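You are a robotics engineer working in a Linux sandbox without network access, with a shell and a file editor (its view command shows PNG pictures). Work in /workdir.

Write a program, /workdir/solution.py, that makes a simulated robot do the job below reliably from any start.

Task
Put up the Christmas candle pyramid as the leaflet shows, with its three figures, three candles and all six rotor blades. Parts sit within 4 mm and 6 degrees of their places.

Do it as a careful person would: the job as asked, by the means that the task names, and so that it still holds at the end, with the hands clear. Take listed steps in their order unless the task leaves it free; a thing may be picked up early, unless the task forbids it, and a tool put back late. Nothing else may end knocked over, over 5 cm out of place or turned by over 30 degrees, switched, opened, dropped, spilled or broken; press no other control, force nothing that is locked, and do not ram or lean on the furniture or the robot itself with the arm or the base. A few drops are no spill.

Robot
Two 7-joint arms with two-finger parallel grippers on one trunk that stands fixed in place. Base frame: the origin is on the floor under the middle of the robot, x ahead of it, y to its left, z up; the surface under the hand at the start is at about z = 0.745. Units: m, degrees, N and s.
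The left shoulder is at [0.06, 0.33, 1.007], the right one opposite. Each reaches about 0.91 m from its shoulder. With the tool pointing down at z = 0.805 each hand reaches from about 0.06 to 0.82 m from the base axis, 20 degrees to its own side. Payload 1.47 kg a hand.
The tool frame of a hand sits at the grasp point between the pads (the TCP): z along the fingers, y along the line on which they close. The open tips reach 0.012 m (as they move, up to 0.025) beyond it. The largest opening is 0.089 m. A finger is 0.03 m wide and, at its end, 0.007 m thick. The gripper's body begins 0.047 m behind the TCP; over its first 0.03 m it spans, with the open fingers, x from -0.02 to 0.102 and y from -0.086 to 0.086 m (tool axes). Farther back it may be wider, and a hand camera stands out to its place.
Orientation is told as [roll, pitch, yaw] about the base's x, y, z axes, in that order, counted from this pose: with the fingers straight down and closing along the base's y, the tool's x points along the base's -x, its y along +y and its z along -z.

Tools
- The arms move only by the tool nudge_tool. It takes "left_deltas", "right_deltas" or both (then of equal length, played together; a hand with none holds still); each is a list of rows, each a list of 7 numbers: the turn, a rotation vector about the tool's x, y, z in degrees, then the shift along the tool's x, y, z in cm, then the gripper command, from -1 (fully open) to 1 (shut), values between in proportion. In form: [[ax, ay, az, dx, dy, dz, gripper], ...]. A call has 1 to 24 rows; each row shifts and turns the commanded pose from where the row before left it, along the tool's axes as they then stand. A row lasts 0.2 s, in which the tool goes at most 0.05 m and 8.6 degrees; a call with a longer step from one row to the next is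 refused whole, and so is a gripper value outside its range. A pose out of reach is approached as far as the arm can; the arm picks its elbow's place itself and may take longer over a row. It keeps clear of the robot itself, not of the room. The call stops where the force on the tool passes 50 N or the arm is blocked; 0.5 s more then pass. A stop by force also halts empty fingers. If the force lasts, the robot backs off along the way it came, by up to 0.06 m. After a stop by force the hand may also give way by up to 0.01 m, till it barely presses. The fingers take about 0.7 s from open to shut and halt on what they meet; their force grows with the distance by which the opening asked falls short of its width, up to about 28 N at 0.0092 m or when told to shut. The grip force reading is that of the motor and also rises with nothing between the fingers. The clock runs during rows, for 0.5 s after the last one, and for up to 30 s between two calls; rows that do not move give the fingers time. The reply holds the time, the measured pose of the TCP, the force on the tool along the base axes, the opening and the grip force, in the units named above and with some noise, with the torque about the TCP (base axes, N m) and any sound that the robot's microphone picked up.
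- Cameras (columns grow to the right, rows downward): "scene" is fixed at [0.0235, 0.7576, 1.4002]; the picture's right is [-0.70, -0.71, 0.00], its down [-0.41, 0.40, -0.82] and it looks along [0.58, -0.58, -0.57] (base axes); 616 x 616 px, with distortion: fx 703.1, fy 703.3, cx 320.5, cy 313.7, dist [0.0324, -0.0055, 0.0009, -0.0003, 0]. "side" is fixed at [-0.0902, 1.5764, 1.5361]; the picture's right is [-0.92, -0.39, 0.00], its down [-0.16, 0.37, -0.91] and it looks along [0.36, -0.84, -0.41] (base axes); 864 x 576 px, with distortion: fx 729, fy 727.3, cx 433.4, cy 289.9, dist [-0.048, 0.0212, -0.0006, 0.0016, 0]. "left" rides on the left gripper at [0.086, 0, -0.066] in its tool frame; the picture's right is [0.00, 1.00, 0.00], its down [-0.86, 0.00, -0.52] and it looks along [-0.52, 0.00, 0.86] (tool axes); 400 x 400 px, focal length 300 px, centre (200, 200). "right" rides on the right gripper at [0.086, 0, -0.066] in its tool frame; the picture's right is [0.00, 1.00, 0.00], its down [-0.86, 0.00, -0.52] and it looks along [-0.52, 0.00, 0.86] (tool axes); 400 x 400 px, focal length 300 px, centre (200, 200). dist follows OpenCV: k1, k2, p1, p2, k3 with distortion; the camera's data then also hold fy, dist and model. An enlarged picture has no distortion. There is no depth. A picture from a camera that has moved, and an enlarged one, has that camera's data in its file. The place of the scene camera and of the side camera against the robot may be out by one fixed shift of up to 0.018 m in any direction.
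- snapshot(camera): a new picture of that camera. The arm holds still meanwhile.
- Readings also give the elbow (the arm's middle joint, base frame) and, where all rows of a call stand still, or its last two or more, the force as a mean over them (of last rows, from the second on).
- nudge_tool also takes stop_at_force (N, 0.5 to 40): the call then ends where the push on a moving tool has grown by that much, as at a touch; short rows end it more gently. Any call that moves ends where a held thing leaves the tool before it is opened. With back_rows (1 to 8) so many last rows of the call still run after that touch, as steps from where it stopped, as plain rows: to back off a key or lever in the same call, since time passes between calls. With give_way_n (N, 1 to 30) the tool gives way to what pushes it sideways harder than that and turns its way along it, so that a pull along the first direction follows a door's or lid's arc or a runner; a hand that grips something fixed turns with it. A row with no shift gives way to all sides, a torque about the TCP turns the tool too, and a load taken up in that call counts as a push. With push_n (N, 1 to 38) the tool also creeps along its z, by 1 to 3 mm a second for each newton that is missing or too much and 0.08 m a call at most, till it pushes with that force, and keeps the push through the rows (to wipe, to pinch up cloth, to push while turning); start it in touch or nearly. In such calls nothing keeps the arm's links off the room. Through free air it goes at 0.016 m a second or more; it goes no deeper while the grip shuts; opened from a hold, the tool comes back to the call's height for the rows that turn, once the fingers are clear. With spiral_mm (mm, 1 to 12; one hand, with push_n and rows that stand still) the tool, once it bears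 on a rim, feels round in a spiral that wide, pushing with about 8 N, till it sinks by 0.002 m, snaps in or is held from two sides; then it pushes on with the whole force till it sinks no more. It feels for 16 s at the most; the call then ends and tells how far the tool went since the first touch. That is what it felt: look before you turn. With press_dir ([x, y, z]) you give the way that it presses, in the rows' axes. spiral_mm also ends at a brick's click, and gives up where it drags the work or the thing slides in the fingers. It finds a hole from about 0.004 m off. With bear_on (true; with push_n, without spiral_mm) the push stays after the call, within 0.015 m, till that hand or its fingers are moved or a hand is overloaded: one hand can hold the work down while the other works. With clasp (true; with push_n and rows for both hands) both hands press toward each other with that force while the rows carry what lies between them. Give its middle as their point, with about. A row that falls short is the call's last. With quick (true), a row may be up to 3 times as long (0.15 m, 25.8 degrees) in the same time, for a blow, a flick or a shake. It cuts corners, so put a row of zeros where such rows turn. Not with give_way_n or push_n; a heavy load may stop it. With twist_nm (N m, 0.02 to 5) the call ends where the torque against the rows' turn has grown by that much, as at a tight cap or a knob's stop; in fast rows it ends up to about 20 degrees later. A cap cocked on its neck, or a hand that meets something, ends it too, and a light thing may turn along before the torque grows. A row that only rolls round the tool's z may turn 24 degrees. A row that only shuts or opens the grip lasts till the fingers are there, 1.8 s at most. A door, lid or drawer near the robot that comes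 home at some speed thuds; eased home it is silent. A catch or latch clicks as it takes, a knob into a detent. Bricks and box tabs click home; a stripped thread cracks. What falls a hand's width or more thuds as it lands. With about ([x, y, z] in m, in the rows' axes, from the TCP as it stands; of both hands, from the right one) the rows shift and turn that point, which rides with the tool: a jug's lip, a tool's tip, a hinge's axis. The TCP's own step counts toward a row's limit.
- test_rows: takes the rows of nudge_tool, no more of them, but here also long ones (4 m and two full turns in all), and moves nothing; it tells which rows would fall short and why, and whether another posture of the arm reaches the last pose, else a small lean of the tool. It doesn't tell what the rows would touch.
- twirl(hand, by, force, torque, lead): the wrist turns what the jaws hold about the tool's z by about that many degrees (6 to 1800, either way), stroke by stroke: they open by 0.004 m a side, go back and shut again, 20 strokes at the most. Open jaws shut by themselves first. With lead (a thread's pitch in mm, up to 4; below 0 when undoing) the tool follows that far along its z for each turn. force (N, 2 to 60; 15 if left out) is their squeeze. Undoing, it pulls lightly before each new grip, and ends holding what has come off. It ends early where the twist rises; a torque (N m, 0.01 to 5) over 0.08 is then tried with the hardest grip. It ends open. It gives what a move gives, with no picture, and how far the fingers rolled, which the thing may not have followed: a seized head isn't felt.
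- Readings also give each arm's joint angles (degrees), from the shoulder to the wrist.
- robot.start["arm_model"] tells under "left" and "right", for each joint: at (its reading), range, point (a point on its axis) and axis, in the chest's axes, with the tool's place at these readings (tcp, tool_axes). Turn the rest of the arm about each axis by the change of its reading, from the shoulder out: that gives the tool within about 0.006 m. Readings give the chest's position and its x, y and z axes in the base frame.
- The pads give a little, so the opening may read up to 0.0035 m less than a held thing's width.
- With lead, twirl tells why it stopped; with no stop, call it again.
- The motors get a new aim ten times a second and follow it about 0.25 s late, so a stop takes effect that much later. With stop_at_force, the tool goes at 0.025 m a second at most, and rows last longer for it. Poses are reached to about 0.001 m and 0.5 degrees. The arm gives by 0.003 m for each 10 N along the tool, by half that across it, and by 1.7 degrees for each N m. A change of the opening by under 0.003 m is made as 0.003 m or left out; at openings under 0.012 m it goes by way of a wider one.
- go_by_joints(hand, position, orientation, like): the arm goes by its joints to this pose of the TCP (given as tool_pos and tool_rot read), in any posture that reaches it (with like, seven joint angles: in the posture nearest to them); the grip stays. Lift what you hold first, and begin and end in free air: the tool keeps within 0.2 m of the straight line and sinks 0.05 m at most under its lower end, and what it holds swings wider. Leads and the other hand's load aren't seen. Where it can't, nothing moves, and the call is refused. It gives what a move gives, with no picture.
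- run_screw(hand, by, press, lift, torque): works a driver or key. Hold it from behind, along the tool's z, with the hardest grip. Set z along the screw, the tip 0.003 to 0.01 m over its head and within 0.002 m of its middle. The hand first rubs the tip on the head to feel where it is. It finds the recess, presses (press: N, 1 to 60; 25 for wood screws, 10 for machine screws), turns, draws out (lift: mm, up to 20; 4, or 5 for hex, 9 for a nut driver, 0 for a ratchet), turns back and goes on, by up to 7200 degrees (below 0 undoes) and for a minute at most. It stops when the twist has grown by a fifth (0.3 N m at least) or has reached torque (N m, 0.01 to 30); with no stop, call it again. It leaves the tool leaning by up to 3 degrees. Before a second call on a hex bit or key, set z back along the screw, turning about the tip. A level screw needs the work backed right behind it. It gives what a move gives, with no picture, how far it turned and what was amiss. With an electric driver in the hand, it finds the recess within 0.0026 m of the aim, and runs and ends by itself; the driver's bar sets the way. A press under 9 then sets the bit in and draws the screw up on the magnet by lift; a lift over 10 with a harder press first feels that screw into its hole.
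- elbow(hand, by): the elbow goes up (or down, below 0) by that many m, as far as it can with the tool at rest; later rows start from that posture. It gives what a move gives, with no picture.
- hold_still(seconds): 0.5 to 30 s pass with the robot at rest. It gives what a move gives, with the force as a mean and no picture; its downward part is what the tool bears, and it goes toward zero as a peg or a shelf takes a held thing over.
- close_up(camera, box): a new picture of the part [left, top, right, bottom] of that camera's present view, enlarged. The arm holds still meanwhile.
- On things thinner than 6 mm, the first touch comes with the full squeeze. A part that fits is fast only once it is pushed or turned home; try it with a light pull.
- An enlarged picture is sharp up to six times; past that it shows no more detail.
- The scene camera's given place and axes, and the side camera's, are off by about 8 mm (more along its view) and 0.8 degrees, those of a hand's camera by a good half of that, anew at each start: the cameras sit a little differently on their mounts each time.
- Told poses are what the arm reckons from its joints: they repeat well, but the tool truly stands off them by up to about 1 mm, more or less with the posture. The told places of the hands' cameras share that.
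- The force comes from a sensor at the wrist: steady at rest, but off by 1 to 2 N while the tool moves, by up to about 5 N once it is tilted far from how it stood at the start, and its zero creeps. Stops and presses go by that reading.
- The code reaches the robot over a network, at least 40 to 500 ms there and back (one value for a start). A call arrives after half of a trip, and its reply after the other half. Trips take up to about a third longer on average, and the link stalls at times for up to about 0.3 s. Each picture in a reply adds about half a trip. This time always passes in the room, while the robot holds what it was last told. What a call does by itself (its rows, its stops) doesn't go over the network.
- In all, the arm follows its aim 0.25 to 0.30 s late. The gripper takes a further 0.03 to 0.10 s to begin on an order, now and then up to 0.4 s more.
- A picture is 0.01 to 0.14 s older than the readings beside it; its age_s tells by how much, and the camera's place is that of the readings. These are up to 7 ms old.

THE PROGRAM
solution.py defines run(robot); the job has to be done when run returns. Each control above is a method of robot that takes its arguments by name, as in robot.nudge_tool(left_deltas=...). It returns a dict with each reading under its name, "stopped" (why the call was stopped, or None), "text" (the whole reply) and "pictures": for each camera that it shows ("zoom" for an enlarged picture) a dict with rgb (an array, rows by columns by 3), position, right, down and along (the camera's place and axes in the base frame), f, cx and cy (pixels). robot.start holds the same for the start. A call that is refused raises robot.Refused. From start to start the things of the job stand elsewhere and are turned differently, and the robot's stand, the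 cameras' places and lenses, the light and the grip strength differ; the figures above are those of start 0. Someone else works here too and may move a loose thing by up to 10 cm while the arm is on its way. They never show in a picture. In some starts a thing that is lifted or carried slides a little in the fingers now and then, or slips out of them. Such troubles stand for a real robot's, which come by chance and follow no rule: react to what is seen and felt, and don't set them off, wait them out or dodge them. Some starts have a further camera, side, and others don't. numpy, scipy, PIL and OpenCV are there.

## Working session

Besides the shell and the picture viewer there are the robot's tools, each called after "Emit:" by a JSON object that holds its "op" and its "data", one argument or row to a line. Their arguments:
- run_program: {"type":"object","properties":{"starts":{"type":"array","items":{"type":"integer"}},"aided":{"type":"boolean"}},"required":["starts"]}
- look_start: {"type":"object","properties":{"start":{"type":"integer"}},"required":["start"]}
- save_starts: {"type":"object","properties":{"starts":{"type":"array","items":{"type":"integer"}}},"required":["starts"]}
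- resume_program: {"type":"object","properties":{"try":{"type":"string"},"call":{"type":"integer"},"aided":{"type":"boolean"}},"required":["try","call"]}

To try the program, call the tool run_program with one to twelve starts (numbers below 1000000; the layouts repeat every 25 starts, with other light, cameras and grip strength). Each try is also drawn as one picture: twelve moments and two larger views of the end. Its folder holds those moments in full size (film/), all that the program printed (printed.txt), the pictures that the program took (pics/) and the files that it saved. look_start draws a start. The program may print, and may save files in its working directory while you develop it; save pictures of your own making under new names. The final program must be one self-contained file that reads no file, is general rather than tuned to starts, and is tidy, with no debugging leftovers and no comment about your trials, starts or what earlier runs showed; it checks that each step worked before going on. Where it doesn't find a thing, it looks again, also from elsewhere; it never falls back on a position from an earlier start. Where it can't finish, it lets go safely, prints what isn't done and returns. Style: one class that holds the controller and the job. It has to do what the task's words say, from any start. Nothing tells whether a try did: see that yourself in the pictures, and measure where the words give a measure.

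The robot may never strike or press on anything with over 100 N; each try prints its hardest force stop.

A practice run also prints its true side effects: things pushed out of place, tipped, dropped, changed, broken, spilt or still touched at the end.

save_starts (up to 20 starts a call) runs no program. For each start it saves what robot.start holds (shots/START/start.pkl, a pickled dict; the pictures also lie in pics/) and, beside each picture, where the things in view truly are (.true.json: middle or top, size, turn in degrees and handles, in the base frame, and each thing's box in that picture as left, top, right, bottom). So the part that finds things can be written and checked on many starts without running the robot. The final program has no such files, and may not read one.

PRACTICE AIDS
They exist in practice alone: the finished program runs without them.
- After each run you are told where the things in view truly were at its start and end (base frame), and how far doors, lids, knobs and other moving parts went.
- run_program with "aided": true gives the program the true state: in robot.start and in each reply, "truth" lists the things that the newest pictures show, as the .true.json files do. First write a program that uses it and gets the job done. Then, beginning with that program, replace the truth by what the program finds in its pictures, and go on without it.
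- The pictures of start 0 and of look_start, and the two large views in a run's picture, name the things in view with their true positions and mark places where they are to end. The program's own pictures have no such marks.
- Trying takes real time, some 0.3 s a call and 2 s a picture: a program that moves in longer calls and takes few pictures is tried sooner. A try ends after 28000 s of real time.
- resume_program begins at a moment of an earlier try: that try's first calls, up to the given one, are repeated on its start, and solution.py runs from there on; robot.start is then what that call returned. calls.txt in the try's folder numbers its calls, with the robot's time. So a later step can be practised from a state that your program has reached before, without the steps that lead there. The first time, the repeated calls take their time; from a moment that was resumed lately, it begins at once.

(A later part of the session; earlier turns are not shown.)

```bash
cd /workdir; cat src/e_job.py
```

```text
# ---------------------------------------------------------------- the controller and the job

class Setback(Exception):
    """A step failed in a way that a fresh look and another try may mend."""


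class PyramidBuilder:
    def __init__(self, robot):
        self.robot = robot
        self.state = robot.start
        self.arms = {hand: arm_chain(robot.start, hand) for hand in HANDS}
        self.aim = {hand: self.tool(hand) for hand in HANDS}
        self.opening = dict.fromkeys(HANDS, WIDEST)
        self.held = dict.fromkeys(HANDS)
        self.parked = dict.fromkeys(HANDS, False)
        self.mount_error = dict.fromkeys(HANDS, np.eye(4))
        self.wood = {}
        self.things = []
        self.clues = []
        self.phantoms = []
        self.busy_with = None
        self.vain_searches = 0
        self.final_checks = 0
        self.shaken = False
        self.finished = False
        self.luck = np.random.default_rng(0)
        scene = robot.start["pictures"]["scene"]
        eye, sight = np.array(scene["position"]), np.array(scene["along"])
        self.bench = turn("z", heading(eye + sight * (TABLE - eye[2]) / sight[2])) @ shift(0.65, 0, TABLE)

    # ------------------------------------------------------------ readings

    def tool(self, hand):
        pose = shift(*self.state[hand + "_tool_pos"])
        pose[:3, :3] = Rotation.from_euler("xyz", self.state[hand + "_tool_rot"], degrees=True).as_matrix()
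        return pose @ TOOL_DOWN

    def joints(self, hand):
        return np.radians(self.state[hand + "_joint angles"])

    def gap(self, hand):
        return self.state[hand + "_finger_gap"]

    def force(self, hand):
        return np.array(self.state[hand + "_ft_force"])

    def load_pose(self, hand):
        return self.tool(hand) @ self.held[hand].in_hand

    # ------------------------------------------------------------ what is where

    def all_of(self, *kinds):
        return [thing for thing in self.things if thing.kind in kinds]

    def obstacles(self, *but):
        return [thing for thing in self.things if all(thing is not other for other in (*self.held.values(), *but))]

    def surroundings(self, *but):
        return [(thing.shape, thing.pose) for thing in self.obstacles(*but)]

    def floor(self, spots):
        """The height of the table, or of a tray's floor, at each of the spots."""
        probes = dots(np.c_[spots[:, :2], np.full(len(spots), TABLE + 3 * MM)])[:, None]
        return TABLE + 6 * MM * (clearance(probes, self.all_of("frame tray", "blade tray"), table=False) < 0)

    def children(self, parent):
        return [thing for thing in self.things if thing.parent is parent]

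    def family(self, thing):
        return [thing] + [member for child in self.children(thing) for member in self.family(child)]

    def relocate(self, thing, pose):
        """Notes a thing's new pose; what is mounted on it goes along."""
        change = pose @ inverse(thing.pose)
        for member in self.family(thing):
            member.pose = change @ member.pose

    def lose(self, thing):
        """Drops a thing from the stock, keeping its last place as a clue for the search."""
        self.clues.append(apply(thing.pose, thing.shape.middle))
        family = self.family(thing)
        self.things = [other for other in self.things if all(other is not member for member in family)]

    def lose_tray(self, holder):
        """Drops a tray that has been moved from the stock, and the loose things that were on it."""
        self.lose(holder)
        self.things = [thing for thing in self.things if thing.kind not in SEATS or thing.parent
                       or holder.shape.distance(apply(inverse(holder.pose), thing.pose[:3, 3]) * [1, 1, 0]) > MM]

    def missing(self):
        return [kind for kind, count in KIT.items() if len(self.all_of(kind)) < count]

    def to_do(self, kind):
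        return KIT[kind] - sum(thing.parent is not None for thing in self.all_of(kind))

    def due(self):
        """The kinds of the first step of the leaflet that is not done."""
        return next((kinds for kinds in ORDER if any(map(self.to_do, kinds))), ())

    def free_seats(self, kind):
        """What takes a part of this kind, and the open places on it."""
        holder = self.all_of(SEATS[kind].holder)[0]
        taken = [child.seat for child in self.children(holder)]
        return holder, [seat for seat in SEATS[kind].places if not any(np.allclose(seat, other) for other in taken)]

    def seat_under(self, thing):
        """The open place that a thing stands in, all the way or not, and the thing's pose from there; or None."""
        holders = self.all_of(SEATS[thing.kind].holder) if thing.kind in SEATS else []
        if holders and (holders[0].parent or holders[0].kind == "plinth"):
            slack = 2.5 if thing.kind in ("hub", "blade") else 1
            for seat in self.free_seats(thing.kind)[1]:
                off = inverse(holders[0].pose @ seat) @ thing.pose
                askew = np.degrees(norm(twist(off, spins(thing.kind))).min()) if thing.kind in KEYED else tilt(off)
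                if norm(off[:2, 3]) < 3 * MM * slack and askew < 6 * slack and abs(off[2, 3]) < SEATS[thing.kind].depth:
                    return Record(holder=holders[0], seat=seat, off=off)
        return None

    def note_if_seated(self, thing, slack=0.0):
        """Counts a thing as done if it is home in an open place, or was pressed there as far as it goes."""
        place = self.seat_under(thing)
        if place and place.off[2, 3] < (3.2 + 2 * thing.presses) * MM + slack:
            thing.parent, thing.seat = place.holder, place.seat
            if thing.kind not in ("hub", "blade"):
                thing.pose = place.holder.pose @ place.seat @ turn("z", heading(place.off[:2, 0]))
        return thing.parent is not None

    # ------------------------------------------------------------ moving

    def nudge(self, hand, rows, **options):
        grip = float(np.clip(1 - 2 * self.opening[hand] / WIDEST, -1, 1))
        self.state = self.robot.nudge_tool(**{hand + "_deltas": [[*map(float, row), grip] for row in rows]}, **options)

    def check_load(self, hand):
        load = self.held[hand]
        if load and self.gap(hand) < 0.5 * load.width:
            load.pose, self.held[hand] = self.load_pose(hand), None
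            self.lose(load)
            self.shaken = True
            raise Setback(f"the {load.kind} slipped out of the fingers")

    def set_jaws(self, hand, opening):
        self.opening[hand] = opening
        self.nudge(hand, np.zeros((1, 6)))

    def glide(self, hand, goal, step=10 * MM, touch=None):
        """Moves the tool along a straight line; False if something stopped it."""
        start, self.parked[hand] = self.aim[hand], False
        way, spin = (inverse(start) @ goal)[:3, 3], twist(start, goal)
        count = int(max(norm(way) / step, np.degrees(norm(spin)) / 4)) + 1
        rows = [np.r_[np.degrees(spin), 100 * Rotation.from_rotvec(-spin * i / count).apply(way)] / count
                for i in range(count)]
        for first in range(0, count, 24):
            self.nudge(hand, rows[first:first + 24], **({"stop_at_force": touch} if touch else {}))
            if self.state["stopped"]:
                break
        share = (inverse(start) @ self.tool(hand))[:3, 3] @ way / max(way @ way, 1e-9) if self.state["stopped"] else 1
        self.aim[hand] = start @ screw(np.r_[way * share, spin * np.clip(share, 0, 1)])
        if norm((self.aim[hand] - self.tool(hand))[:3, 3]) > 4 * MM:
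            self.aim[hand] = self.tool(hand)
        self.check_load(hand)
        return not self.state["stopped"]

    def slide(self, hand, way, step=10 * MM, touch=None):
        return self.glide(hand, shift(*way) @ self.aim[hand], step, touch)

    def hop(self, hand, joints):
        """Goes to a near posture by the joints; False if the robot declines."""
        pose = forward(self.arms[hand], joints[None])[0][0]
        angles = Rotation.from_matrix((pose @ TOOL_DOWN)[:3, :3]).as_euler("xyz", degrees=True)
        try:
            self.state = self.robot.go_by_joints(hand=hand, position=pose[:3, 3].tolist(),
                                                 orientation=angles.tolist(), like=np.degrees(joints).tolist())
        except self.robot.Refused:
            return False
        self.aim[hand], self.parked[hand] = self.tool(hand) if self.state["stopped"] else pose, False
        self.check_load(hand)
        return True

    def swing(self, hand, first, last):
        """Goes from one planned posture to the next; if the joints can't keep to the plan, the tool feels its way."""
        planned, actual = (forward(self.arms[hand], np.linspace(start, last, 5)[1:])[0]
                           for start in (first, self.joints(hand)))
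        if norm((actual - planned)[:, :3, 3]).max() > 12 * MM or not self.hop(hand, last):
            for pose in planned:
                if not self.glide(hand, pose, 20 * MM, touch=10):
                    break
        if self.state["stopped"]:
            raise Setback(f"the {hand} arm was stopped on its way")

    def arm_balls(self, hand, joints):
        """Balls round an arm, its fingers and what it holds, for rows of joint angles."""
        balls, load = whole_hand(self.gap(hand)), self.held[hand]
        if load:
            balls = np.vstack([balls, dots(apply(load.in_hand, thinned(load.shape.skin, 5 * MM)))])
        return np.hstack([carried(forward(self.arms[hand], joints)[0], balls), link_balls(self.arms[hand], joints)])

    def room(self, hand, joints):
        """How far the arm stays from everything else, for rows of joint angles."""
        other = HANDS[hand == "left"]
        mine = self.arm_balls(hand, joints)
        theirs = self.arm_balls(other, self.joints(other)[None])[0]
        big, theirs = mine[:, mine[0, :, 3] > 15 * MM], theirs[theirs[:, 3] > 15 * MM]
        apart = norm(big[:, :, None, :3] - theirs[:, :3]) - big[:, :, None, 3] - theirs[:, 3]
        return np.minimum(clearance(mine, self.obstacles()), apart.min((1, 2)) - 0.04)

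    def is_free(self, hand, path, margin):
        """Whether a run of postures keeps the margin, or gains on it from ends that have less."""
        room, tools = self.room(hand, path), forward(self.arms[hand], path)[0][:, :3, 3]
        return np.all(room >= np.min([np.full(len(path), margin), room[0] - 2 * MM + 0.1 * norm(tools - tools[0]),
                                      room[-1] - 2 * MM + 0.1 * norm(tools - tools[-1])], 0))

    def raised(self, hand, joints, height):
        """A posture like this one with the tool at least that high, drawn in if need be."""
        pose = forward(self.arms[hand], joints[None])[0][0]
        rise = height - pose[2, 3]
        if rise < 5 * MM:
            return joints
        inward = polar(1, heading(self.arms[hand].points[0] - pose[:3, 3]))
        poses = [shift(*(rise * UP + back * inward)) @ pose for back in (0, 0.03, 0.08, -0.05)]
        found, strain = solve(self.arms[hand], np.array(poses), joints)
        return found[np.argmax(np.isfinite(strain))] if np.isfinite(strain).any() else joints

    def stepped_out(self, hand, joints):
        """A posture a step aside from this one, from which the way up is as free as can be."""
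        pose, best, most = forward(self.arms[hand], joints[None])[0][0], joints, -np.inf
        for way in [np.zeros(3)] + [polar(*step) for step in product((0.05, 0.1), range(0, 360, 45))]:
            steps = np.vstack([np.linspace(0 * way, way, 6)[1:], np.linspace(way, way + 0.18 * UP, 13)[1:]])
            path, strain = solve(self.arms[hand], np.array([shift(*step) @ pose for step in steps]), joints)
            worth = self.room(hand, path).min() - 0.03 * norm(way) if np.isfinite(strain[:9]).all() else -np.inf
            if worth > most:
                best, most = path[4], worth
        return best

    def route(self, hand, goal, margin):
        """The lowest way by the joints to the goal posture that keeps the margin, as a list of postures, or None."""
        start = self.joints(hand)
        floor = forward(self.arms[hand], np.array([start, goal]))[0][:, 2, 3].min()
        for aside in (False, True):
            first, last = (self.stepped_out(hand, end) if aside else end for end in (start, goal))
            for rise in (0, 0.03, 0.06, 0.09, 0.13, 0.18, 0.24, 0.32):
                stops = [start, first, *(self.raised(hand, end, floor + rise) for end in (first, last)), last, goal]
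                stops = [start] + [b for a, b in zip(stops, stops[1:]) if np.abs(b - a).max() > 1e-6]
                path = np.vstack([start] + [np.linspace(a, b, 3 + int(np.abs(b - a).max() / 0.02))
                                            for a, b in zip(stops, stops[1:])])
                if self.is_free(hand, path, margin):
                    return stops
        return None

    def travel(self, hand, goal, margin=0.025):
        """Goes to a posture in short hops; False, without moving, if no way is free."""
        stops = self.route(hand, goal, margin)
        if stops is None:
            return False
        for a, b in zip(stops, stops[1:]):
            hops = int(np.max(np.abs(b - a) / np.radians([30, 30, 30, 40, 50, 40, 60]))) + 1
            postures = np.linspace(a, b, hops + 1)
            for first, last in zip(postures, postures[1:]):
                self.swing(hand, first, last)
        return True

    def go_to(self, hand, poses):
        """Goes to the first of the poses that is free and not awkward; False if none can be reached."""
        joints, strain = solve(self.arms[hand], np.array(poses))
        joints = joints[np.argsort(np.arange(len(poses)) + 20 * np.maximum(strain - 2, 0))[:np.isfinite(strain).sum()]]
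        free = joints[self.room(hand, joints) > 0.015] if len(joints) else []
        return any(self.travel(hand, goal) for goal in free[:4])

    def reach(self, hand, pose):
        """Goes to a pose: straight if it is near and the line is free, else by the joints; False if no way is free."""
        tool = self.tool(hand)
        step = np.r_[(inverse(tool) @ pose)[:3, 3], twist(tool, pose)]
        if norm(step[:3]) < 0.15 and norm(step[3:]) < 0.55:
            line = [tool @ screw(step * share) for share in np.linspace(0, 1, 5 + int(norm(step[:3]) / (6 * MM)))]
            path, strain = solve(self.arms[hand], np.array(line), self.joints(hand))
            if np.isfinite(strain).all() and self.is_free(hand, path, 6 * MM):
                if not self.glide(hand, pose, 15 * MM):
                    raise Setback(f"the {hand} arm was stopped on its way")
                return True
        joints, strain = solve(self.arms[hand], pose)
        return np.isfinite(strain[0]) and any(self.travel(hand, joints[0], margin) for margin in (0.025, 0.013, 0.007))

    def move(self, hand, pose):
        if not self.reach(hand, pose):
            raise Setback(f"the {hand} arm found no free way")
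< truncated lines 287-926 >
... and tilt(load.pose) < 30 else 0):
                if (idle - self.force(hand)) @ UP > most:
                    self.wriggle(hand)
            if not lifted or (idle - self.force(hand)) @ UP > most:
                self.glide(hand, start @ shift(0, 0, MM), 2 * MM, touch=4)
                self.release(hand)
                raise Setback(f"the {load.kind} is caught")

    def wriggle(self, hand):
        """Twists the held part to and fro about its own axis, as far as there is room for the hand."""
        load = self.held[hand]
        pose, step = self.aim[hand] @ load.in_hand, 2 if load.kind in KEYED else 10
        for steps in (1, 2, 1, 0, -1, -2, -1, 0):
            tool = pose @ turn("z", steps * step) @ inverse(load.in_hand)
            if not steps or clearance(carried(tool, whole_hand(load.width)), self.obstacles()) > 0:
                self.glide(hand, tool, touch=8)

    def release(self, hand):
        load = self.held[hand]
        load.pose, self.held[hand] = self.load_pose(hand), None
        self.let_go(hand, load, load.width)

    def resting_places(self, load, attitude):
        """Sets of poses in which to leave a held part, from the best to the last resort."""
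        yield [load.origin if load.stop is None else load.stop]
        for rise, way in product((0, 0.012, 0.025), (LYING.get(load.kind, np.eye(4)), attitude)):
            yield [shift(0, 0, rise) @ pose for pose in self.stopovers(load, way)]

    def put_down(self, hand):
        """Sets the held part on its stop-over, or else where it came from or on any free place."""
        load = self.held[hand]
        for poses in filter(None, self.resting_places(load, self.load_pose(hand))):
            choice = self.best_hold(hand, poses, np.zeros(len(poses)), LIFT)
            if choice is not None and self.reach(hand, shift(0, 0, LIFT) @ choice):
                if self.slide(hand, (0.008 - LIFT) * UP, 4 * MM, touch=4):
                    self.slide(hand, -0.011 * UP, MM, touch=3)
                missed_its_hole = poses[0] is load.origin and (self.tool(hand) - choice)[2, 3] > 4 * MM
                if not missed_its_hole:
                    break
                self.glide(hand, shift(0, 0, LIFT) @ choice, 4 * MM)
        else:
            raise Setback(f"there is no place for the {load.kind}")
        self.release(hand)
        load.moves += 1
        if load.kind == "blade" and abs(load.pose[2, 0]) > 0.6:
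            self.lose(load)

    def insert(self, hand, goal):
        """Feels the held part into its seat, where goal is its pose; False if it found no way in."""
        load, axis, across = self.held[hand], goal[:3, 2], self.tool(hand)[:3, 1]
        depth, spacing = SEATS[load.kind].depth, (1.1 if load.kind == "blade" else 2.0) * MM
        # The camera is less sure along its line of sight than across it, so most tries lie that way.
        ways = spacing * np.array([unit(np.cross(across, axis)), unit(across - (across @ axis) * axis)])
        spots = sorted(product(range(-4, 5), range(-2, 3)), key=lambda spot: spot[0] ** 2 + 3 * spot[1] ** 2)

        def offset():
            return (self.load_pose(hand) - goal)[:3, 3]

        rim = depth
        for spot in spots[:5 + 4 * load.tries]:
            self.slide(hand, (rim + 2.5 * MM - offset() @ axis) * axis, 2 * MM, touch=4)
            miss = offset() - (offset() @ axis) * axis - spot @ ways
            if norm(miss) > 0.3 * MM:
                self.slide(hand, -0.85 * miss)
            self.slide(hand, -(offset() @ axis + 5 * MM) * axis, MM, touch=3.5)
            if offset() @ axis < rim - depth / 2:
                self.slide(hand, -(max(offset() @ axis, 0) + 5 * MM) * axis, MM, touch=7)
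                return True
            rim = np.clip(offset() @ axis, rim, depth + 2 * MM)
        self.slide(hand, (SEATS[load.kind].free + 0.015 - offset() @ axis) * axis, 3 * MM)
        return False

    def choose_seat(self, hand):
        """The pose on its holder for the held part; None if the grip allows none."""
        load = self.held[hand]
        holder, seats, extras = self.seat_costs(load.kind)
        tool = self.best_hold(hand, [holder.pose @ seat for seat in seats], extras, SEATS[load.kind].free + 0.02)
        return None if tool is None else inverse(holder.pose) @ tool @ load.in_hand

    def place(self, hand, seat):
        """Brings the held part to its place, looking on the way, sets it in and checks it."""
        load = self.held[hand]
        holder, free = self.all_of(SEATS[load.kind].holder)[0], SEATS[load.kind].free
        pegs = self.all_of("pillar") if load.kind == "yoke" else []

        def hover(height):
            return holder.pose @ seat @ shift(0, 0, free + height) @ inverse(load.in_hand)

        def mouth(radius):
            ring = around(66, 10, 3) if pegs else around(radius, free / MM, 8)
            return (holder.pose @ seat @ np.array(ring))[:, :3, 3]

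        def outline():
            return apply(self.load_pose(hand), thinned(load.shape.skin, load.shape.radius / 4))

        self.move(hand, self.outlook(hand, hover(0.035), mouth(8), [holder, *pegs], hover(0.01), (0, -25, 25)))
        views = [self.picture(hand)]
        if not self.locate_holder(holder, views):
            self.find_plinth()
            if load.tries and holder.parent:
                self.check_assembly()
            raise Setback(f"the {holder.kind} is not where it was")
        grip_view = self.picture(hand, outline(), 30)
        if not self.check_grip(grip_view) or load.tries:
            views += self.side_views(hand, np.vstack([outline(), mouth(12)]))
            if not self.measure_grip([grip_view, *views[1:]]) and load.failures < 3:
                raise Setback(f"the {load.kind} can't be made out in the fingers")
        seat = self.choose_seat(hand)
        if seat is None:
            raise Setback(f"the {load.kind} can't be set in with this grip")
        self.move(hand, self.outlook(hand, hover(0.012), mouth(8), [holder, *pegs], self.tool(hand)))
        views.append(self.picture(hand, mouth(30)))
        if self.locate(holder, views, PLAY[holder.kind], pegs) < SEEN:
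            self.find_plinth()
            raise Setback(f"the {holder.kind} can't be made out")
        self.move(hand, hover(0.007))
        views.append(self.picture(hand, np.vstack([mouth(15), outline()])))
        self.check_grip(views[-1])
        self.locate(holder, views, np.multiply(PLAY[holder.kind], 0.5), pegs)
        self.glide(hand, hover(0.004), 2 * MM, touch=4)
        if not self.insert(hand, holder.pose @ seat):
            raise Setback(f"the {load.kind} did not go in")
        self.release(hand)
        self.verify(hand, load, holder, seat)

    def verify(self, hand, thing, holder, seat):
        """Checks that a thing has stayed in its place."""
        thing.pose = holder.pose @ seat
        shown = [thing, holder] if thing.kind == "blade" else [thing]
        view = self.picture(hand, np.vstack([apply(part.pose, part.shape.skin) for part in shown]))
        if thing.kind == "blade":
            thing.parent, thing.seat, thing.pose = holder, seat, thing.pose @ DROOP
            if not (self.locate_holder(holder, [view]) and self.is_home(thing, [view])):
                self.check_rotor()
        elif not self.is_home(thing, [view]):
            self.look_again(thing)

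    def is_home(self, thing, views, slack=0.0):
        """Whether the views show a thing that was set in its place all the way in."""
        pose, support = fit([(view, thing.shape, np.eye(4)) for view in views], thing.pose, (0.7, 0.7, 2.5, 3, 3, 3),
                            thing.pose, self.surroundings(thing))
        before, thing.pose, thing.parent = (thing.pose, thing.parent), pose, None
        if support > SEEN and self.note_if_seated(thing, slack):
            return True
        thing.pose, thing.parent = before
        return False

    def look_again(self, thing):
        """Measures a thing anew from two sides."""
        middle = apply(thing.pose, thing.shape.middle)
        views = self.survey([(middle, 0.16 + thing.shape.radius, 20, side) for side in (35, -35)])
        if thing.parent and thing.parent.kind in ("turntable", "hub"):
            self.locate_holder(thing.parent, views)
        if self.locate(thing, views, (2.5, 2.5, 2.5, 5, 5, 5)) < SEEN:
            self.lose(thing)
            self.shaken = True
            raise Setback(f"the {thing.kind} is not where it should be")
        if not self.children(thing):
            thing.parent = None
            self.note_if_seated(thing)

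    # ------------------------------------------------------------ the job

    def get_ready(self):
        """Raises the hands and checks their cameras."""
        for hand in HANDS:
            self.slide(hand, max(0, 1.08 - self.tool(hand)[2, 3]) * UP, 0.04)
        for hand, outward in (("right", -1), ("left", 1)):
            self.clear_for(hand)
            results = []
            for side in (10, 25, -5, 40):
                if not results or results[-1][1] < 0.68:
                    self.go_to(hand, [shift(0.58, outward * 0.2, 1.05) @ leaning(-outward * side, 48)])
                    results.append(self.calibrate(hand))
            self.mount_error[hand] = max(results, key=lambda result: result[1])[0]

    def deliver(self, hand):
        """Sets the held part in if it is due and the grip allows it, else puts it down."""
        load = self.busy_with = self.held[hand]
        seat = self.choose_seat(hand) if load.stop is None and load.tries < 3 and load.kind in self.due() else None
        try:
            if seat is None:
                load.failures += load.stop is None
                self.put_down(hand)
            else:
                self.place(hand, seat)
        finally:
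            load.tries += 1

    def line_up(self, blade):
        """Turns the rotor if that makes a blade easier to set in; tells whether it did."""
        hub = self.all_of("hub")[0]
        angle = int(np.clip(self.best_spin(hub, blade), -90, 90)) if blade.spins < 4 else 0
        plan = angle and self.plan_spin(hub, angle)
        if plan:
            blade.spins += 1
            self.spin(plan, angle)
        return bool(plan)

    def fetch(self, loose):
        """Takes one of the parts that are due: awkward ones first, while there is a choice of places."""
        loose.sort(key=lambda thing: (self.is_covered(thing), thing.failures // 2, -round(tilt(thing.pose) / 20)))
        for thing in loose:
            self.busy_with = thing
            if thing.kind == "blade" and not self.seat_under(thing) and self.line_up(thing):
                return
            plan = self.plan(thing)
            if plan:
                self.take(plan)
                return
        thing = self.busy_with = loose[0]
        self.look_again(thing)
        if not thing.parent and not self.plan(thing):
            self.shove(thing)
        raise Setback(f"no grip suited the {thing.kind} as it lay")

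    def check_rotor(self):
        """Looks over the rotor, and closely at any blade that seems amiss."""
        hub = self.all_of("hub")[0]
        views = self.survey([(hub.pose[:3, 3], 0.33, 20, side) for side in (35, -35)])
        if not self.locate_holder(hub, views):
            self.look_again(hub)
        for blade in self.children(hub):
            known = blade.pose
            if self.is_home(blade, views, 2.5 * MM):
                blade.pose = known
            else:
                self.look_again(blade)

    def check_assembly(self):
        """Looks over all that has been put up, and closely at any part that should show but doesn't."""
        plinth = self.all_of("plinth")[0]
        views = self.survey([(plinth.pose[:3, 3] + 0.05 * UP, 0.36, 35, side) for side in (40, -40)])
        self.locate(plinth, views, PLAY["plinth"])
        for holder in self.all_of("turntable"):
            if holder.parent:
                self.locate_holder(holder, views)
        for part in self.family(plinth)[1:]:
            if part.kind == "hub":
                self.check_rotor()
            elif part.kind != "blade" and self.shows(views, part, 120):
                sights = [(view, part.shape, np.eye(4)) for view in views]
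                if fit(sights, part.pose, (1.5, 1.5, 1.5, 2, 2, 2), others=self.surroundings(part))[1] < 0.7 * SEEN:
                    self.look_again(part)

    def advance(self):
        """Takes the next step of the job."""
        holding, self.busy_with = [hand for hand in HANDS if self.held[hand]], None
        loose = [thing for thing in self.all_of(*self.due()) if not thing.parent]
        can_go_on = loose and not self.clues and not set(self.missing()) & set(FIXTURES)
        if holding:
            self.deliver(holding[0])
        elif self.missing() and not (can_go_on and self.vain_searches >= 2):
            self.search()
        elif loose and self.shaken and self.children(self.all_of("plinth")[0]):
            self.shaken = False
            self.check_assembly()
        elif loose:
            self.fetch(loose)
        else:
            self.final_checks += 1
            if self.final_checks <= 2:
                self.check_assembly()
            self.finished = not self.due()

    def recover(self):
        """After a setback: counts it against the thing in hand, and lifts the hands out of tight spots."""
        if self.busy_with:
            self.busy_with.failures += 1
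        for hand in HANDS:
            if self.room(hand, self.joints(hand)[None])[0] < 5 * MM:
                self.slide(hand, 0.02 * UP, 4 * MM, touch=5)

    def build(self):
        setbacks = 0
        for _ in range(250):
            if self.finished or setbacks >= 40 or self.vain_searches >= 5:
                break
            try:
                self.advance()
            except (Setback, self.robot.Refused) as setback:
                print(f"Setback: {setback}.")
                setbacks += 1
                with suppress(Setback):
                    self.recover()

    def leave(self):
        """Lets go of whatever is still held, and takes the hands clear."""
        for hand in HANDS:
            with suppress(Setback):
                if self.held[hand]:
                    self.put_down(hand)
            with suppress(Setback):
                if self.held[hand]:
                    self.slide(hand, (TABLE - self.tool(hand)[2, 3]) * UP, 4 * MM, touch=3)
                    self.release(hand)
        for hand in HANDS:
            with suppress(Setback):
                self.park(hand)

    def run(self):
        try:
            with suppress(Setback):
                self.get_ready()
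            self.build()
        finally:
            self.leave()
            undone = [f"{self.to_do(kind)} x {kind}" for kinds in ORDER for kind in kinds if self.to_do(kind)]
            print("Not done: " + ", ".join(undone) if undone else "The pyramid is up.")


def run(robot):
    PyramidBuilder(robot).run()
```

```bash
cd /workdir; sed -n 285,620p src/e_job.py
```

```text
        if not self.reach(hand, pose):
            raise Setback(f"the {hand} arm found no free way")

    def park(self, hand):
        shoulder = self.arms[hand].points[0]
        outward = np.sign(shoulder[1])
        self.parked[hand] = self.parked[hand] or self.go_to(hand, [
            shift(*(shoulder + polar(0.38, outward * side) + 0.1 * UP)) @ leaning(outward * side, 15)
            for side in (25, 40, 10)])

    def clear_for(self, hand):
        self.park(HANDS[hand == "left"])

    # ------------------------------------------------------------ looking

    def camera(self, hand, tool):
        return Record(pose=tool @ inverse(self.mount_error[hand]) @ CAMERA, f=300, centre=200)

    def picture(self, hand, points=None, margin=12):
        """A view from a hand's camera, enlarged on the given points if there are any."""
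        tool = self.tool(hand)
        if points is None:
            shot = self.robot.snapshot(camera=hand)["pictures"][hand]
        else:
            pixels = np.clip(project(self.camera(hand, tool), points), 0, 400)
            size = int(np.clip(np.ptp(pixels, axis=0).max() + 2 * margin, 68, 400))
            left, top = np.clip((pixels.min(0) + pixels.max(0) - size) / 2, 0, 400 - size).astype(int).tolist()
            shot = self.robot.close_up(camera=hand, box=[left, top, left + size, top + size])["pictures"]["zoom"]
        told = shift(*shot["position"])
        told[:3, :3] = Rotation.from_matrix(np.transpose([shot["right"], shot["down"], shot["along"]])).as_matrix()
        view = make_view(np.asarray(shot["rgb"]), tool @ inverse(self.mount_error[hand]) @ inverse(tool) @ told,
                         shot["f"], np.array([shot["cx"], shot["cy"]]) - 0.5, tool, self.gap(hand))
        view.side = hand
        if self.held[hand]:
            view.load = [(self.held[hand].shape, self.load_pose(hand))]
        return view

    def calibrate(self, hand):
        """Finds how the camera really sits on its mount, from pictures of the hand's own fingers."""
        self.mount_error[hand], sights = np.eye(4), []
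        for opening in (WIDEST, 0.03):
            self.set_jaws(hand, opening)
            self.nudge(hand, np.zeros((2, 6)))
            for pose in finger_poses(self.gap(hand)):
                corners = MM * np.array(list(product((-19, 19), (-40, 3), (-2, 14))))
                view = self.picture(hand, apply(self.tool(hand) @ pose, corners))
                view.pose, view.hand = inverse(view.tool) @ view.pose, []
                sights.append((view, FINGER, pose))
        return mount_error(sights)

    def viewpoints(self, hand, target, distance, slant, side):
        """Tool poses from which the camera shows the target clear of the fingers, the handiest first."""
        natural = heading(target - self.arms[hand].points[0])
        sight = apply(CAMERA, distance * unit(np.array([0, -0.2, 1])))
        return [shift(*target) @ leaning(natural + side + more_side, 32 + slant + more_slant) @ shift(*-sight)
                for more_slant, more_side in sorted(product((0, -10, 10, -20, 20, -30), (0, 25, -25, 50, -50)),
                                                    key=lambda change: 2 * abs(change[0]) + abs(change[1]))]

    def survey(self, shots):
        """Wide views, each of a (target, distance, slant, side), taken by the hand that is handiest."""
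        first, second = sorted(HANDS, key=self.parked.get)
        turns = ([(hand, np.inf) for hand in HANDS if self.held[hand]]
                 or [(first, 0.1), (second, np.inf), (first, np.inf)])
        views, left_over = [], dict(enumerate(shots))
        for hand, across in turns:
            mine = [i for i, shot in left_over.items() if -shot[0][1] * np.sign(self.arms[hand].points[0, 1]) < across]
            if mine and not self.held[hand]:
                self.clear_for(hand)
                self.set_jaws(hand, NARROW)
            while mine:
                nearest = mine.pop(np.argmin([norm(shots[i][0] - self.tool(hand)[:3, 3]) for i in mine]))
                if self.go_to(hand, self.viewpoints(hand, *shots[nearest])):
                    views.append(self.picture(hand))
                    del left_over[nearest]
        return views

    def prepare(self, views, *but):
        """Readies views for a search, with the known things taken out of them."""
        for view in views:
            if view.side not in self.wood:
                self.wood[view.side] = table_tint([other for other in views if other.side == view.side])
            study(view, self.wood[view.side])
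            for thing in self.obstacles(*but):
                explain(view, thing)
        return views

    def enter(self, thing, views):
        """Adds a find to the stock, unless it is one too many or clashes with a known thing."""
        if thing.kind in self.missing() and overlap(thing.shape, thing.pose, self.obstacles()) < 0.45:
            self.things.append(thing)
            self.note_if_seated(thing)
            for view in views:
                explain(view, thing)

    def confirm(self, guess):
        """The thing as two close views show it, or None if it is not there."""
        middle = apply(guess.pose, guess.shape.middle)
        views = self.prepare(self.survey([(middle, 0.16 + guess.shape.radius, 20, side) for side in (35, -35)]))
        if not views:
            return None
        found = [appraise(guess.kind, guess.pose, views, self.obstacles()),
                 *detect(guess.kind, views, region(middle, 0.04, lowest(guess.shape, guess.pose) + 0.03),
                         self.obstacles(), 1, self.luck)]
        best = max(found, key=lambda thing: thing.merit)
        # Views from two sides can disagree by a millimetre or two, so each also gets its own say.
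        alone = np.mean([appraise(best.kind, best.pose, [view], self.obstacles()).merit for view in views])
        return best if max(best.merit, alone) > (0.85 - 0.05 * self.vain_searches) * SURE[best.kind] else None

    def recognise(self, kinds, views, where):
        """Adds the missing things of these kinds that the views show; doubtful ones get a closer look."""
        for doubts, kind in product((0, 0, 3), kinds):
            count = KIT[kind] - len(self.all_of(kind))
            known = self.obstacles() + [phantom for phantom in self.phantoms if phantom.kind == kind]
            for guess in detect(kind, views, where, known, count, self.luck) if count and views else ():
                if guess.merit > SURE[kind]:
                    self.enter(guess, views)
                elif (doubts and guess.merit > 0.3 * SURE[kind] and kind in self.missing()
                      and overlap(guess.shape, guess.pose, self.obstacles()) < 0.45):
                    doubts -= 1
                    thing = self.confirm(guess)
                    if thing:
                        self.enter(thing, views)
                    else:
                        self.phantoms.append(guess)

    def take_stock(self):
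        """Looks over the whole bench for whatever is not accounted for."""
        jitter = self.luck.uniform(-0.06, 0.06, 2) * bool(self.things)
        spots = [apply(self.bench, np.r_[jitter + spot, 0])
                 for spot in product((-0.15, 0.12), (-0.44, -0.25, -0.06, 0.13, 0.32))]
        views = self.prepare(self.survey([(spot, 0.42, 0, 0) for spot in spots]))
        self.recognise(FIXTURES, views, region(self.bench[:3, 3], 0.65))
        shots = [(apply(holder.pose, np.array([0.08, 0, 0.04])), 0.3, 30, side)
                 for holder in self.all_of("frame tray") for side in (30, -30)]
        shots += [(apply(holder.pose, np.array([x, y, 0.02])), 0.3, 20, side) for holder in self.all_of("blade tray")
                  for x, y, side in ((-0.13, 0.1, -50), (-0.13, -0.1, 50), (0.1, 0, 0))]
        views += self.prepare(self.survey(shots))
        for thing in in_racks(self.missing(), views, self.obstacles()):
            self.enter(thing, views)
        self.recognise(KIT, views, region(self.bench[:3, 3], 0.65))

    def search_round(self, spot):
        """Looks for what is missing round a spot: on the table first, then on whatever stands there."""
        spot = np.r_[spot[:2], TABLE + 0.01]
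        views = self.survey([(spot, 0.38, 15, side) for side in (45, 0, -45)])
        for holder in self.all_of("frame tray", "blade tray"):
            if self.shows(views, holder, 250) and self.locate(holder, views, (3, 3, 1, 0.2, 0.2, 1.5)) < 0.7 * SEEN:
                self.lose_tray(holder)
        self.prepare(views)
        self.recognise(FIXTURES, views, region(spot, 0.35))
        for thing in in_racks(self.missing(), views, self.obstacles()):
            self.enter(thing, views)
        self.recognise(KIT, views, region(spot, 0.25))
        tops = [apply(thing.pose, thing.shape.skin)[:, 2].max() - TABLE for thing in self.all_of(*SEATS)
                if norm((thing.pose[:3, 3] - spot)[:2]) < 0.2]
        self.recognise(KIT, views, region(spot, 0.2, max(tops + [0.035]), fallen=True))

    def search(self):
        """Looks for what is missing: round the last clue if there is one, else everywhere."""
        if self.clues:
            self.search_round(self.clues.pop())
        else:
            self.take_stock()
            for plinth in self.all_of("plinth") if self.missing() and self.vain_searches else ():
                self.search_round(plinth.pose[:3, 3] + self.luck.uniform(-0.05, 0.05, 3))
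            self.vain_searches += bool(self.missing())
            self.phantoms = self.phantoms if self.vain_searches % 2 else []
        if not self.missing():
            self.clues, self.phantoms, self.vain_searches = [], [], 0

    def find_plinth(self):
        """Looks where the plinth stands now; what is on it has gone along."""
        plinth = self.all_of("plinth")[0]
        family, middle = self.family(plinth), plinth.pose[:3, 3]
        views = self.prepare(self.survey([(middle, 0.42, 15, side) for side in (35, -35)]), *family)
        found = detect("plinth", views, region(middle, 0.15), self.obstacles(*family), 1, self.luck) if views else []
        guesses = [plinth.pose] + [min(thing.pose @ np.array(around(0, 0, 3)),
                                       key=lambda pose: norm(twist(plinth.pose, pose))) for thing in found]
        self.locate(plinth, views, PLAY["plinth"], [part for part in family if part.kind in RODS], guesses)

    def outlook(self, hand, base, points, seen, unlike, pitches=(0,)):
        """A tool pose near base that shows the points well, and from another side than the pose unlike does."""
        middle, across = points.mean(0), unit(base[:3, 1] * [1, 1, 0])
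        changes = np.array(list(product((-0.035, 0, 0.035), (-0.045, -0.022, 0, 0.022, 0.045), (0, 0.03), pitches)))
        poses = np.array([shift(*(middle + a * np.cross(across, UP) + b * across + c * UP))
                          @ screw(np.r_[0, 0, 0, np.radians(pitch) * across]) @ shift(*-middle) @ base
                          for a, b, c, pitch in changes])
        joints, strain = solve(self.arms[hand], poses)
        good = np.flatnonzero(np.isfinite(strain))
        good = good[self.room(hand, joints[good]) > 8 * MM] if len(good) else good
        if not len(good):
            raise Setback("there is no place to look from")
        mine = [(FINGER, pose) for pose in finger_poses(self.gap(hand))]
        mine += [(load.shape, load.in_hand) for load in [self.held[hand]] if load]
        others = [other for other in self.surroundings(*seen) if other[0].radius < 0.1]
        other_sight, worth = unit(self.camera(hand, unlike).pose[:3, 3] - middle), []
        for pose, change in zip(poses[good], changes[good]):
            camera = self.camera(hand, pose)
            sight = unit(camera.pose[:3, 3] - middle)
            shown = np.all(np.abs(project(camera, points) - [200, 175]) < [185, 160], 1)
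            shown &= ~hidden(points, camera.pose[:3, 3], others + [(shape, pose @ place) for shape, place in mine])
            worth.append(shown.mean() + min(angle_between(sight, other_sight), 18) / 30 + min(sight[2], 0.7)
                         - 4 * norm(change[:3]) - 0.004 * abs(change[3]))
        return poses[good[np.argmax(worth)]]

    def shows(self, views, thing, least):
        """Whether the views should show at least that many points of a thing's edges."""
        others = self.surroundings(thing)
        return sum(len(visible_edges(view, thing.shape, thing.pose, others, 200)[0]) for view in views) >= least

    def misfit(self, thing, pose):
        """How far above its seat, or above the table or tray under it, a pose would leave a thing."""
        if thing.parent:
            holder = thing.parent
            return pose[2, 3] - thing.seat[2, 3] - holder.pose[2, 3] + self.misfit(holder, holder.pose)
        points = apply(pose, thing.shape.skin)
        foot = points[np.argmin(points[:, 2])]
        return foot[2] - self.floor(foot[None])[0]

    def locate(self, thing, views, spread, members=(), guesses=None, least=SEEN):
        """Fits a thing, with these of its parts, to the views; tells the share of its edges that they confirm."""
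        sights = [(view, member.shape, inverse(thing.pose) @ member.pose)
                  for member in (thing, *members) for view in views]
        others = self.surroundings(*(self.family(thing) if guesses else [thing]))
        pose, support = max((fit(sights, guess, spread, others=others) for guess in guesses or [thing.pose]),
                            key=lambda result: result[1] - norm(twist(thing.pose, result[0])) / 50)
        # Pictures are least sure of depth: a thing that seems to hover or sink a little is set on what bears it.
        off = self.misfit(thing, pose)
        if 0.8 * MM < abs(off) < 7 * MM and not (thing.kind == "blade" and tilt(pose) < 15):
            borne = shift(0, 0, np.sign(off) * 0.5 * MM - off) @ pose
            level = fit(sights, borne, (2, 2, 0.02, *spread[3:]), others=others)
            pose, support = level if level[1] > (0.8 if abs(off) < 3.2 * MM else 1) * support else (pose, support)
        if support > least:
            self.relocate(thing, pose)
        return support

    def rotor_at_rest(self, hub):
        """How the hub should sit: with its shaft, it leans toward the side that has more blades."""
        weight = sum((child.seat[:3, 0] for child in self.children(hub)), np.zeros(3))
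        weight /= max(norm(weight), 1)
        foot = (self.all_of("plinth")[0].pose @ hub.parent.parent.seat @ hub.parent.seat @ hub.seat)[:3, 3]
        lean = screw(np.r_[3 * MM * weight, 0.1 * np.cross(UP, weight)])
        return shift(*foot) @ turn("z", heading(hub.pose[:3, 0])) @ lean

    def locate_holder(self, holder, views):
        """Finds what takes the parts in wide views; the turntable and the hub may have spun, and the hub tipped."""
        members = [child for child in self.children(holder) if child.kind in (*FIGURES, "blade")]
        poses = [holder.pose] + ([self.rotor_at_rest(holder)] if holder.kind == "hub" else [])
        least = 0.7 * SEEN if holder.kind == "plinth" else SEEN
        for reach in (60, 180) if holder.kind in ("turntable", "hub") else (0,):
            guesses = [spun(self.all_of("plinth")[0].pose[:3, 3], angle) @ pose
                       for pose, angle in product(poses, range(-reach, reach + 1, 20))]
            if self.locate(holder, views, PLAY[holder.kind], members, guesses, least) > least:
                return True
        return False

    def check_grip(self, view):
        """Refines how the held part sits in the fingers; False if it seems to have slid."""
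        load, view.load = self.held[view.side], []
        sights, pivot = [(view, load.shape, np.eye(4))], view.tool @ PADS
        pose, support = fit(sights, view.tool @ load.gripped, (0.5, 0.4, 0.5, 1.5, 1, 1.5), pivot)
        _, elsewhere = fit(sights, view.tool @ load.gripped, (5, 0.5, 5, 2, 12, 2), pivot)
        load.in_hand, view.load = inverse(view.tool) @ pose, [(load.shape, pose)]
        return support > max(SEEN, elsewhere - 0.1)

    def side_views(self, hand, points):
        """A view across this hand's fingers from the other hand's camera, set right by the fingers in it; or none."""
        other, tool, target = HANDS[hand == "left"], self.tool(hand), points.mean(0)
        screens = hand_bodies(tool, self.gap(hand))
        small = [item for item in self.surroundings() if item[0].radius < 0.1]

        def drawback(pose):
            eye = self.camera(other, pose).pose[:3, 3]
            across = min(abs(unit(eye - target) @ tool[:3, 1]), 0.7)
            return hidden(points, eye, screens + small).mean() + 2 * norm(eye - target) - 2.5 * across

        self.set_jaws(other, NARROW)
        poses = [pose for distance, side in product((0.3, 0.38), (-35, 35))
                 for pose in self.viewpoints(other, target, distance, 25, side)]
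        if not self.go_to(other, sorted(poses, key=drawback)):
            return []
        view = self.picture(other, np.vstack([points, apply(screens[0][1], FINGER_POINTS)]))
        self.park(other)
        view.hand, view.load = view.hand + screens, [(self.held[hand].shape, self.load_pose(hand))]
        error, support = fit([(view, *finger) for finger in screens[:2]], np.eye(4), (2, 2, 2, 0.1, 0.1, 0.1))
        view.pose = inverse(error) @ view.pose
        return [view] if support > 0.7 * SEEN else []

    def measure_grip(self, views):
        """Finds anew how the held part sits in the fingers; False if it can't be made out there."""
        load, tool = self.held[views[0].side], views[0].tool
        for view in views:
            view.load = []
        sights, pivot = [(view, load.shape, np.eye(4)) for view in views], tool @ PADS
        reach = 4 if len(views) > 1 else 1.2  # the hand's own view alone is unsure of depth
        before = tool @ load.gripped

        def worth(result):
            moved = norm(apply(result[0] @ inverse(before), pivot[:3, 3]) - pivot[:3, 3])
            return result[1] - norm(twist(before, result[0])) / 3 - moved / (60 * MM)

        def fitted(axis, angles, spread):
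            return [fit(sights, pivot @ turn(axis, angle) @ inverse(pivot) @ before, spread, pivot) for angle in angles]

        results = fitted("y", (0, -14, 14, -30, 30), (reach, 0.5, reach, 1.5, 7, 1.5))
        if load.kind in FIGURES:
            # Held by a narrow rim, a figure can also roll toward either pad.
            results += fitted("x", (-18, -9, 9, 18), (reach, 1.5, reach, 4, 7, 3))
        pose, support = max(results, key=worth)
        if support > 0.85 * SEEN:
            load.gripped = load.in_hand = inverse(tool) @ pose
        for view in views:
            view.load = [(load.shape, tool @ load.in_hand)]
        return support > 0.85 * SEEN

    # ------------------------------------------------------------ planning

    def hand_costs(self, hand, thing, tools, opening, rise, leeway=0.0):
        """The cost of having the hand at each tool pose, and of its way in and up; infinite where it can't be."""
        obstacles, arm, balls = self.obstacles(thing), self.arms[hand], whole_hand(opening)
        joints, costs = solve(arm, tools)
        gaps = clearance(link_balls(arm, joints), obstacles) - 8 * MM
        for poses, far in ((tools, False), (tools @ shift(0, 0, -0.02), False), (tools @ BACK_OFF, True),
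                           (shift(0, 0, rise / 2) @ tools, False), (shift(0, 0, rise) @ tools, True)):
            live = np.isfinite(costs) & (gaps > MM)
            if live.any():
                gaps[live] = np.minimum(gaps[live], clearance(carried(poses[live], balls), obstacles, 12 * MM) + leeway)
                if far:
                    costs[live] = np.maximum(costs[live], solve(arm, poses[live], joints[live])[1])
        return costs + squeeze(gaps)

    def chart(self, thing, pose, rise, extra=0.0, is_seat=False):
        """The tool poses for a thing at a pose, by grip and spin, with a first guess of their cost for each hand."""
        grips, obstacles = GRIPS[thing.kind], self.obstacles(thing)
        tools = levelled(thing.kind, pose) @ spins(thing.kind) @ np.array([grip.pose for grip in grips])[:, None]
        sketches = {width: hand_sketch(width + 2 * thing.slack) for width in {grip.width for grip in grips}}
```

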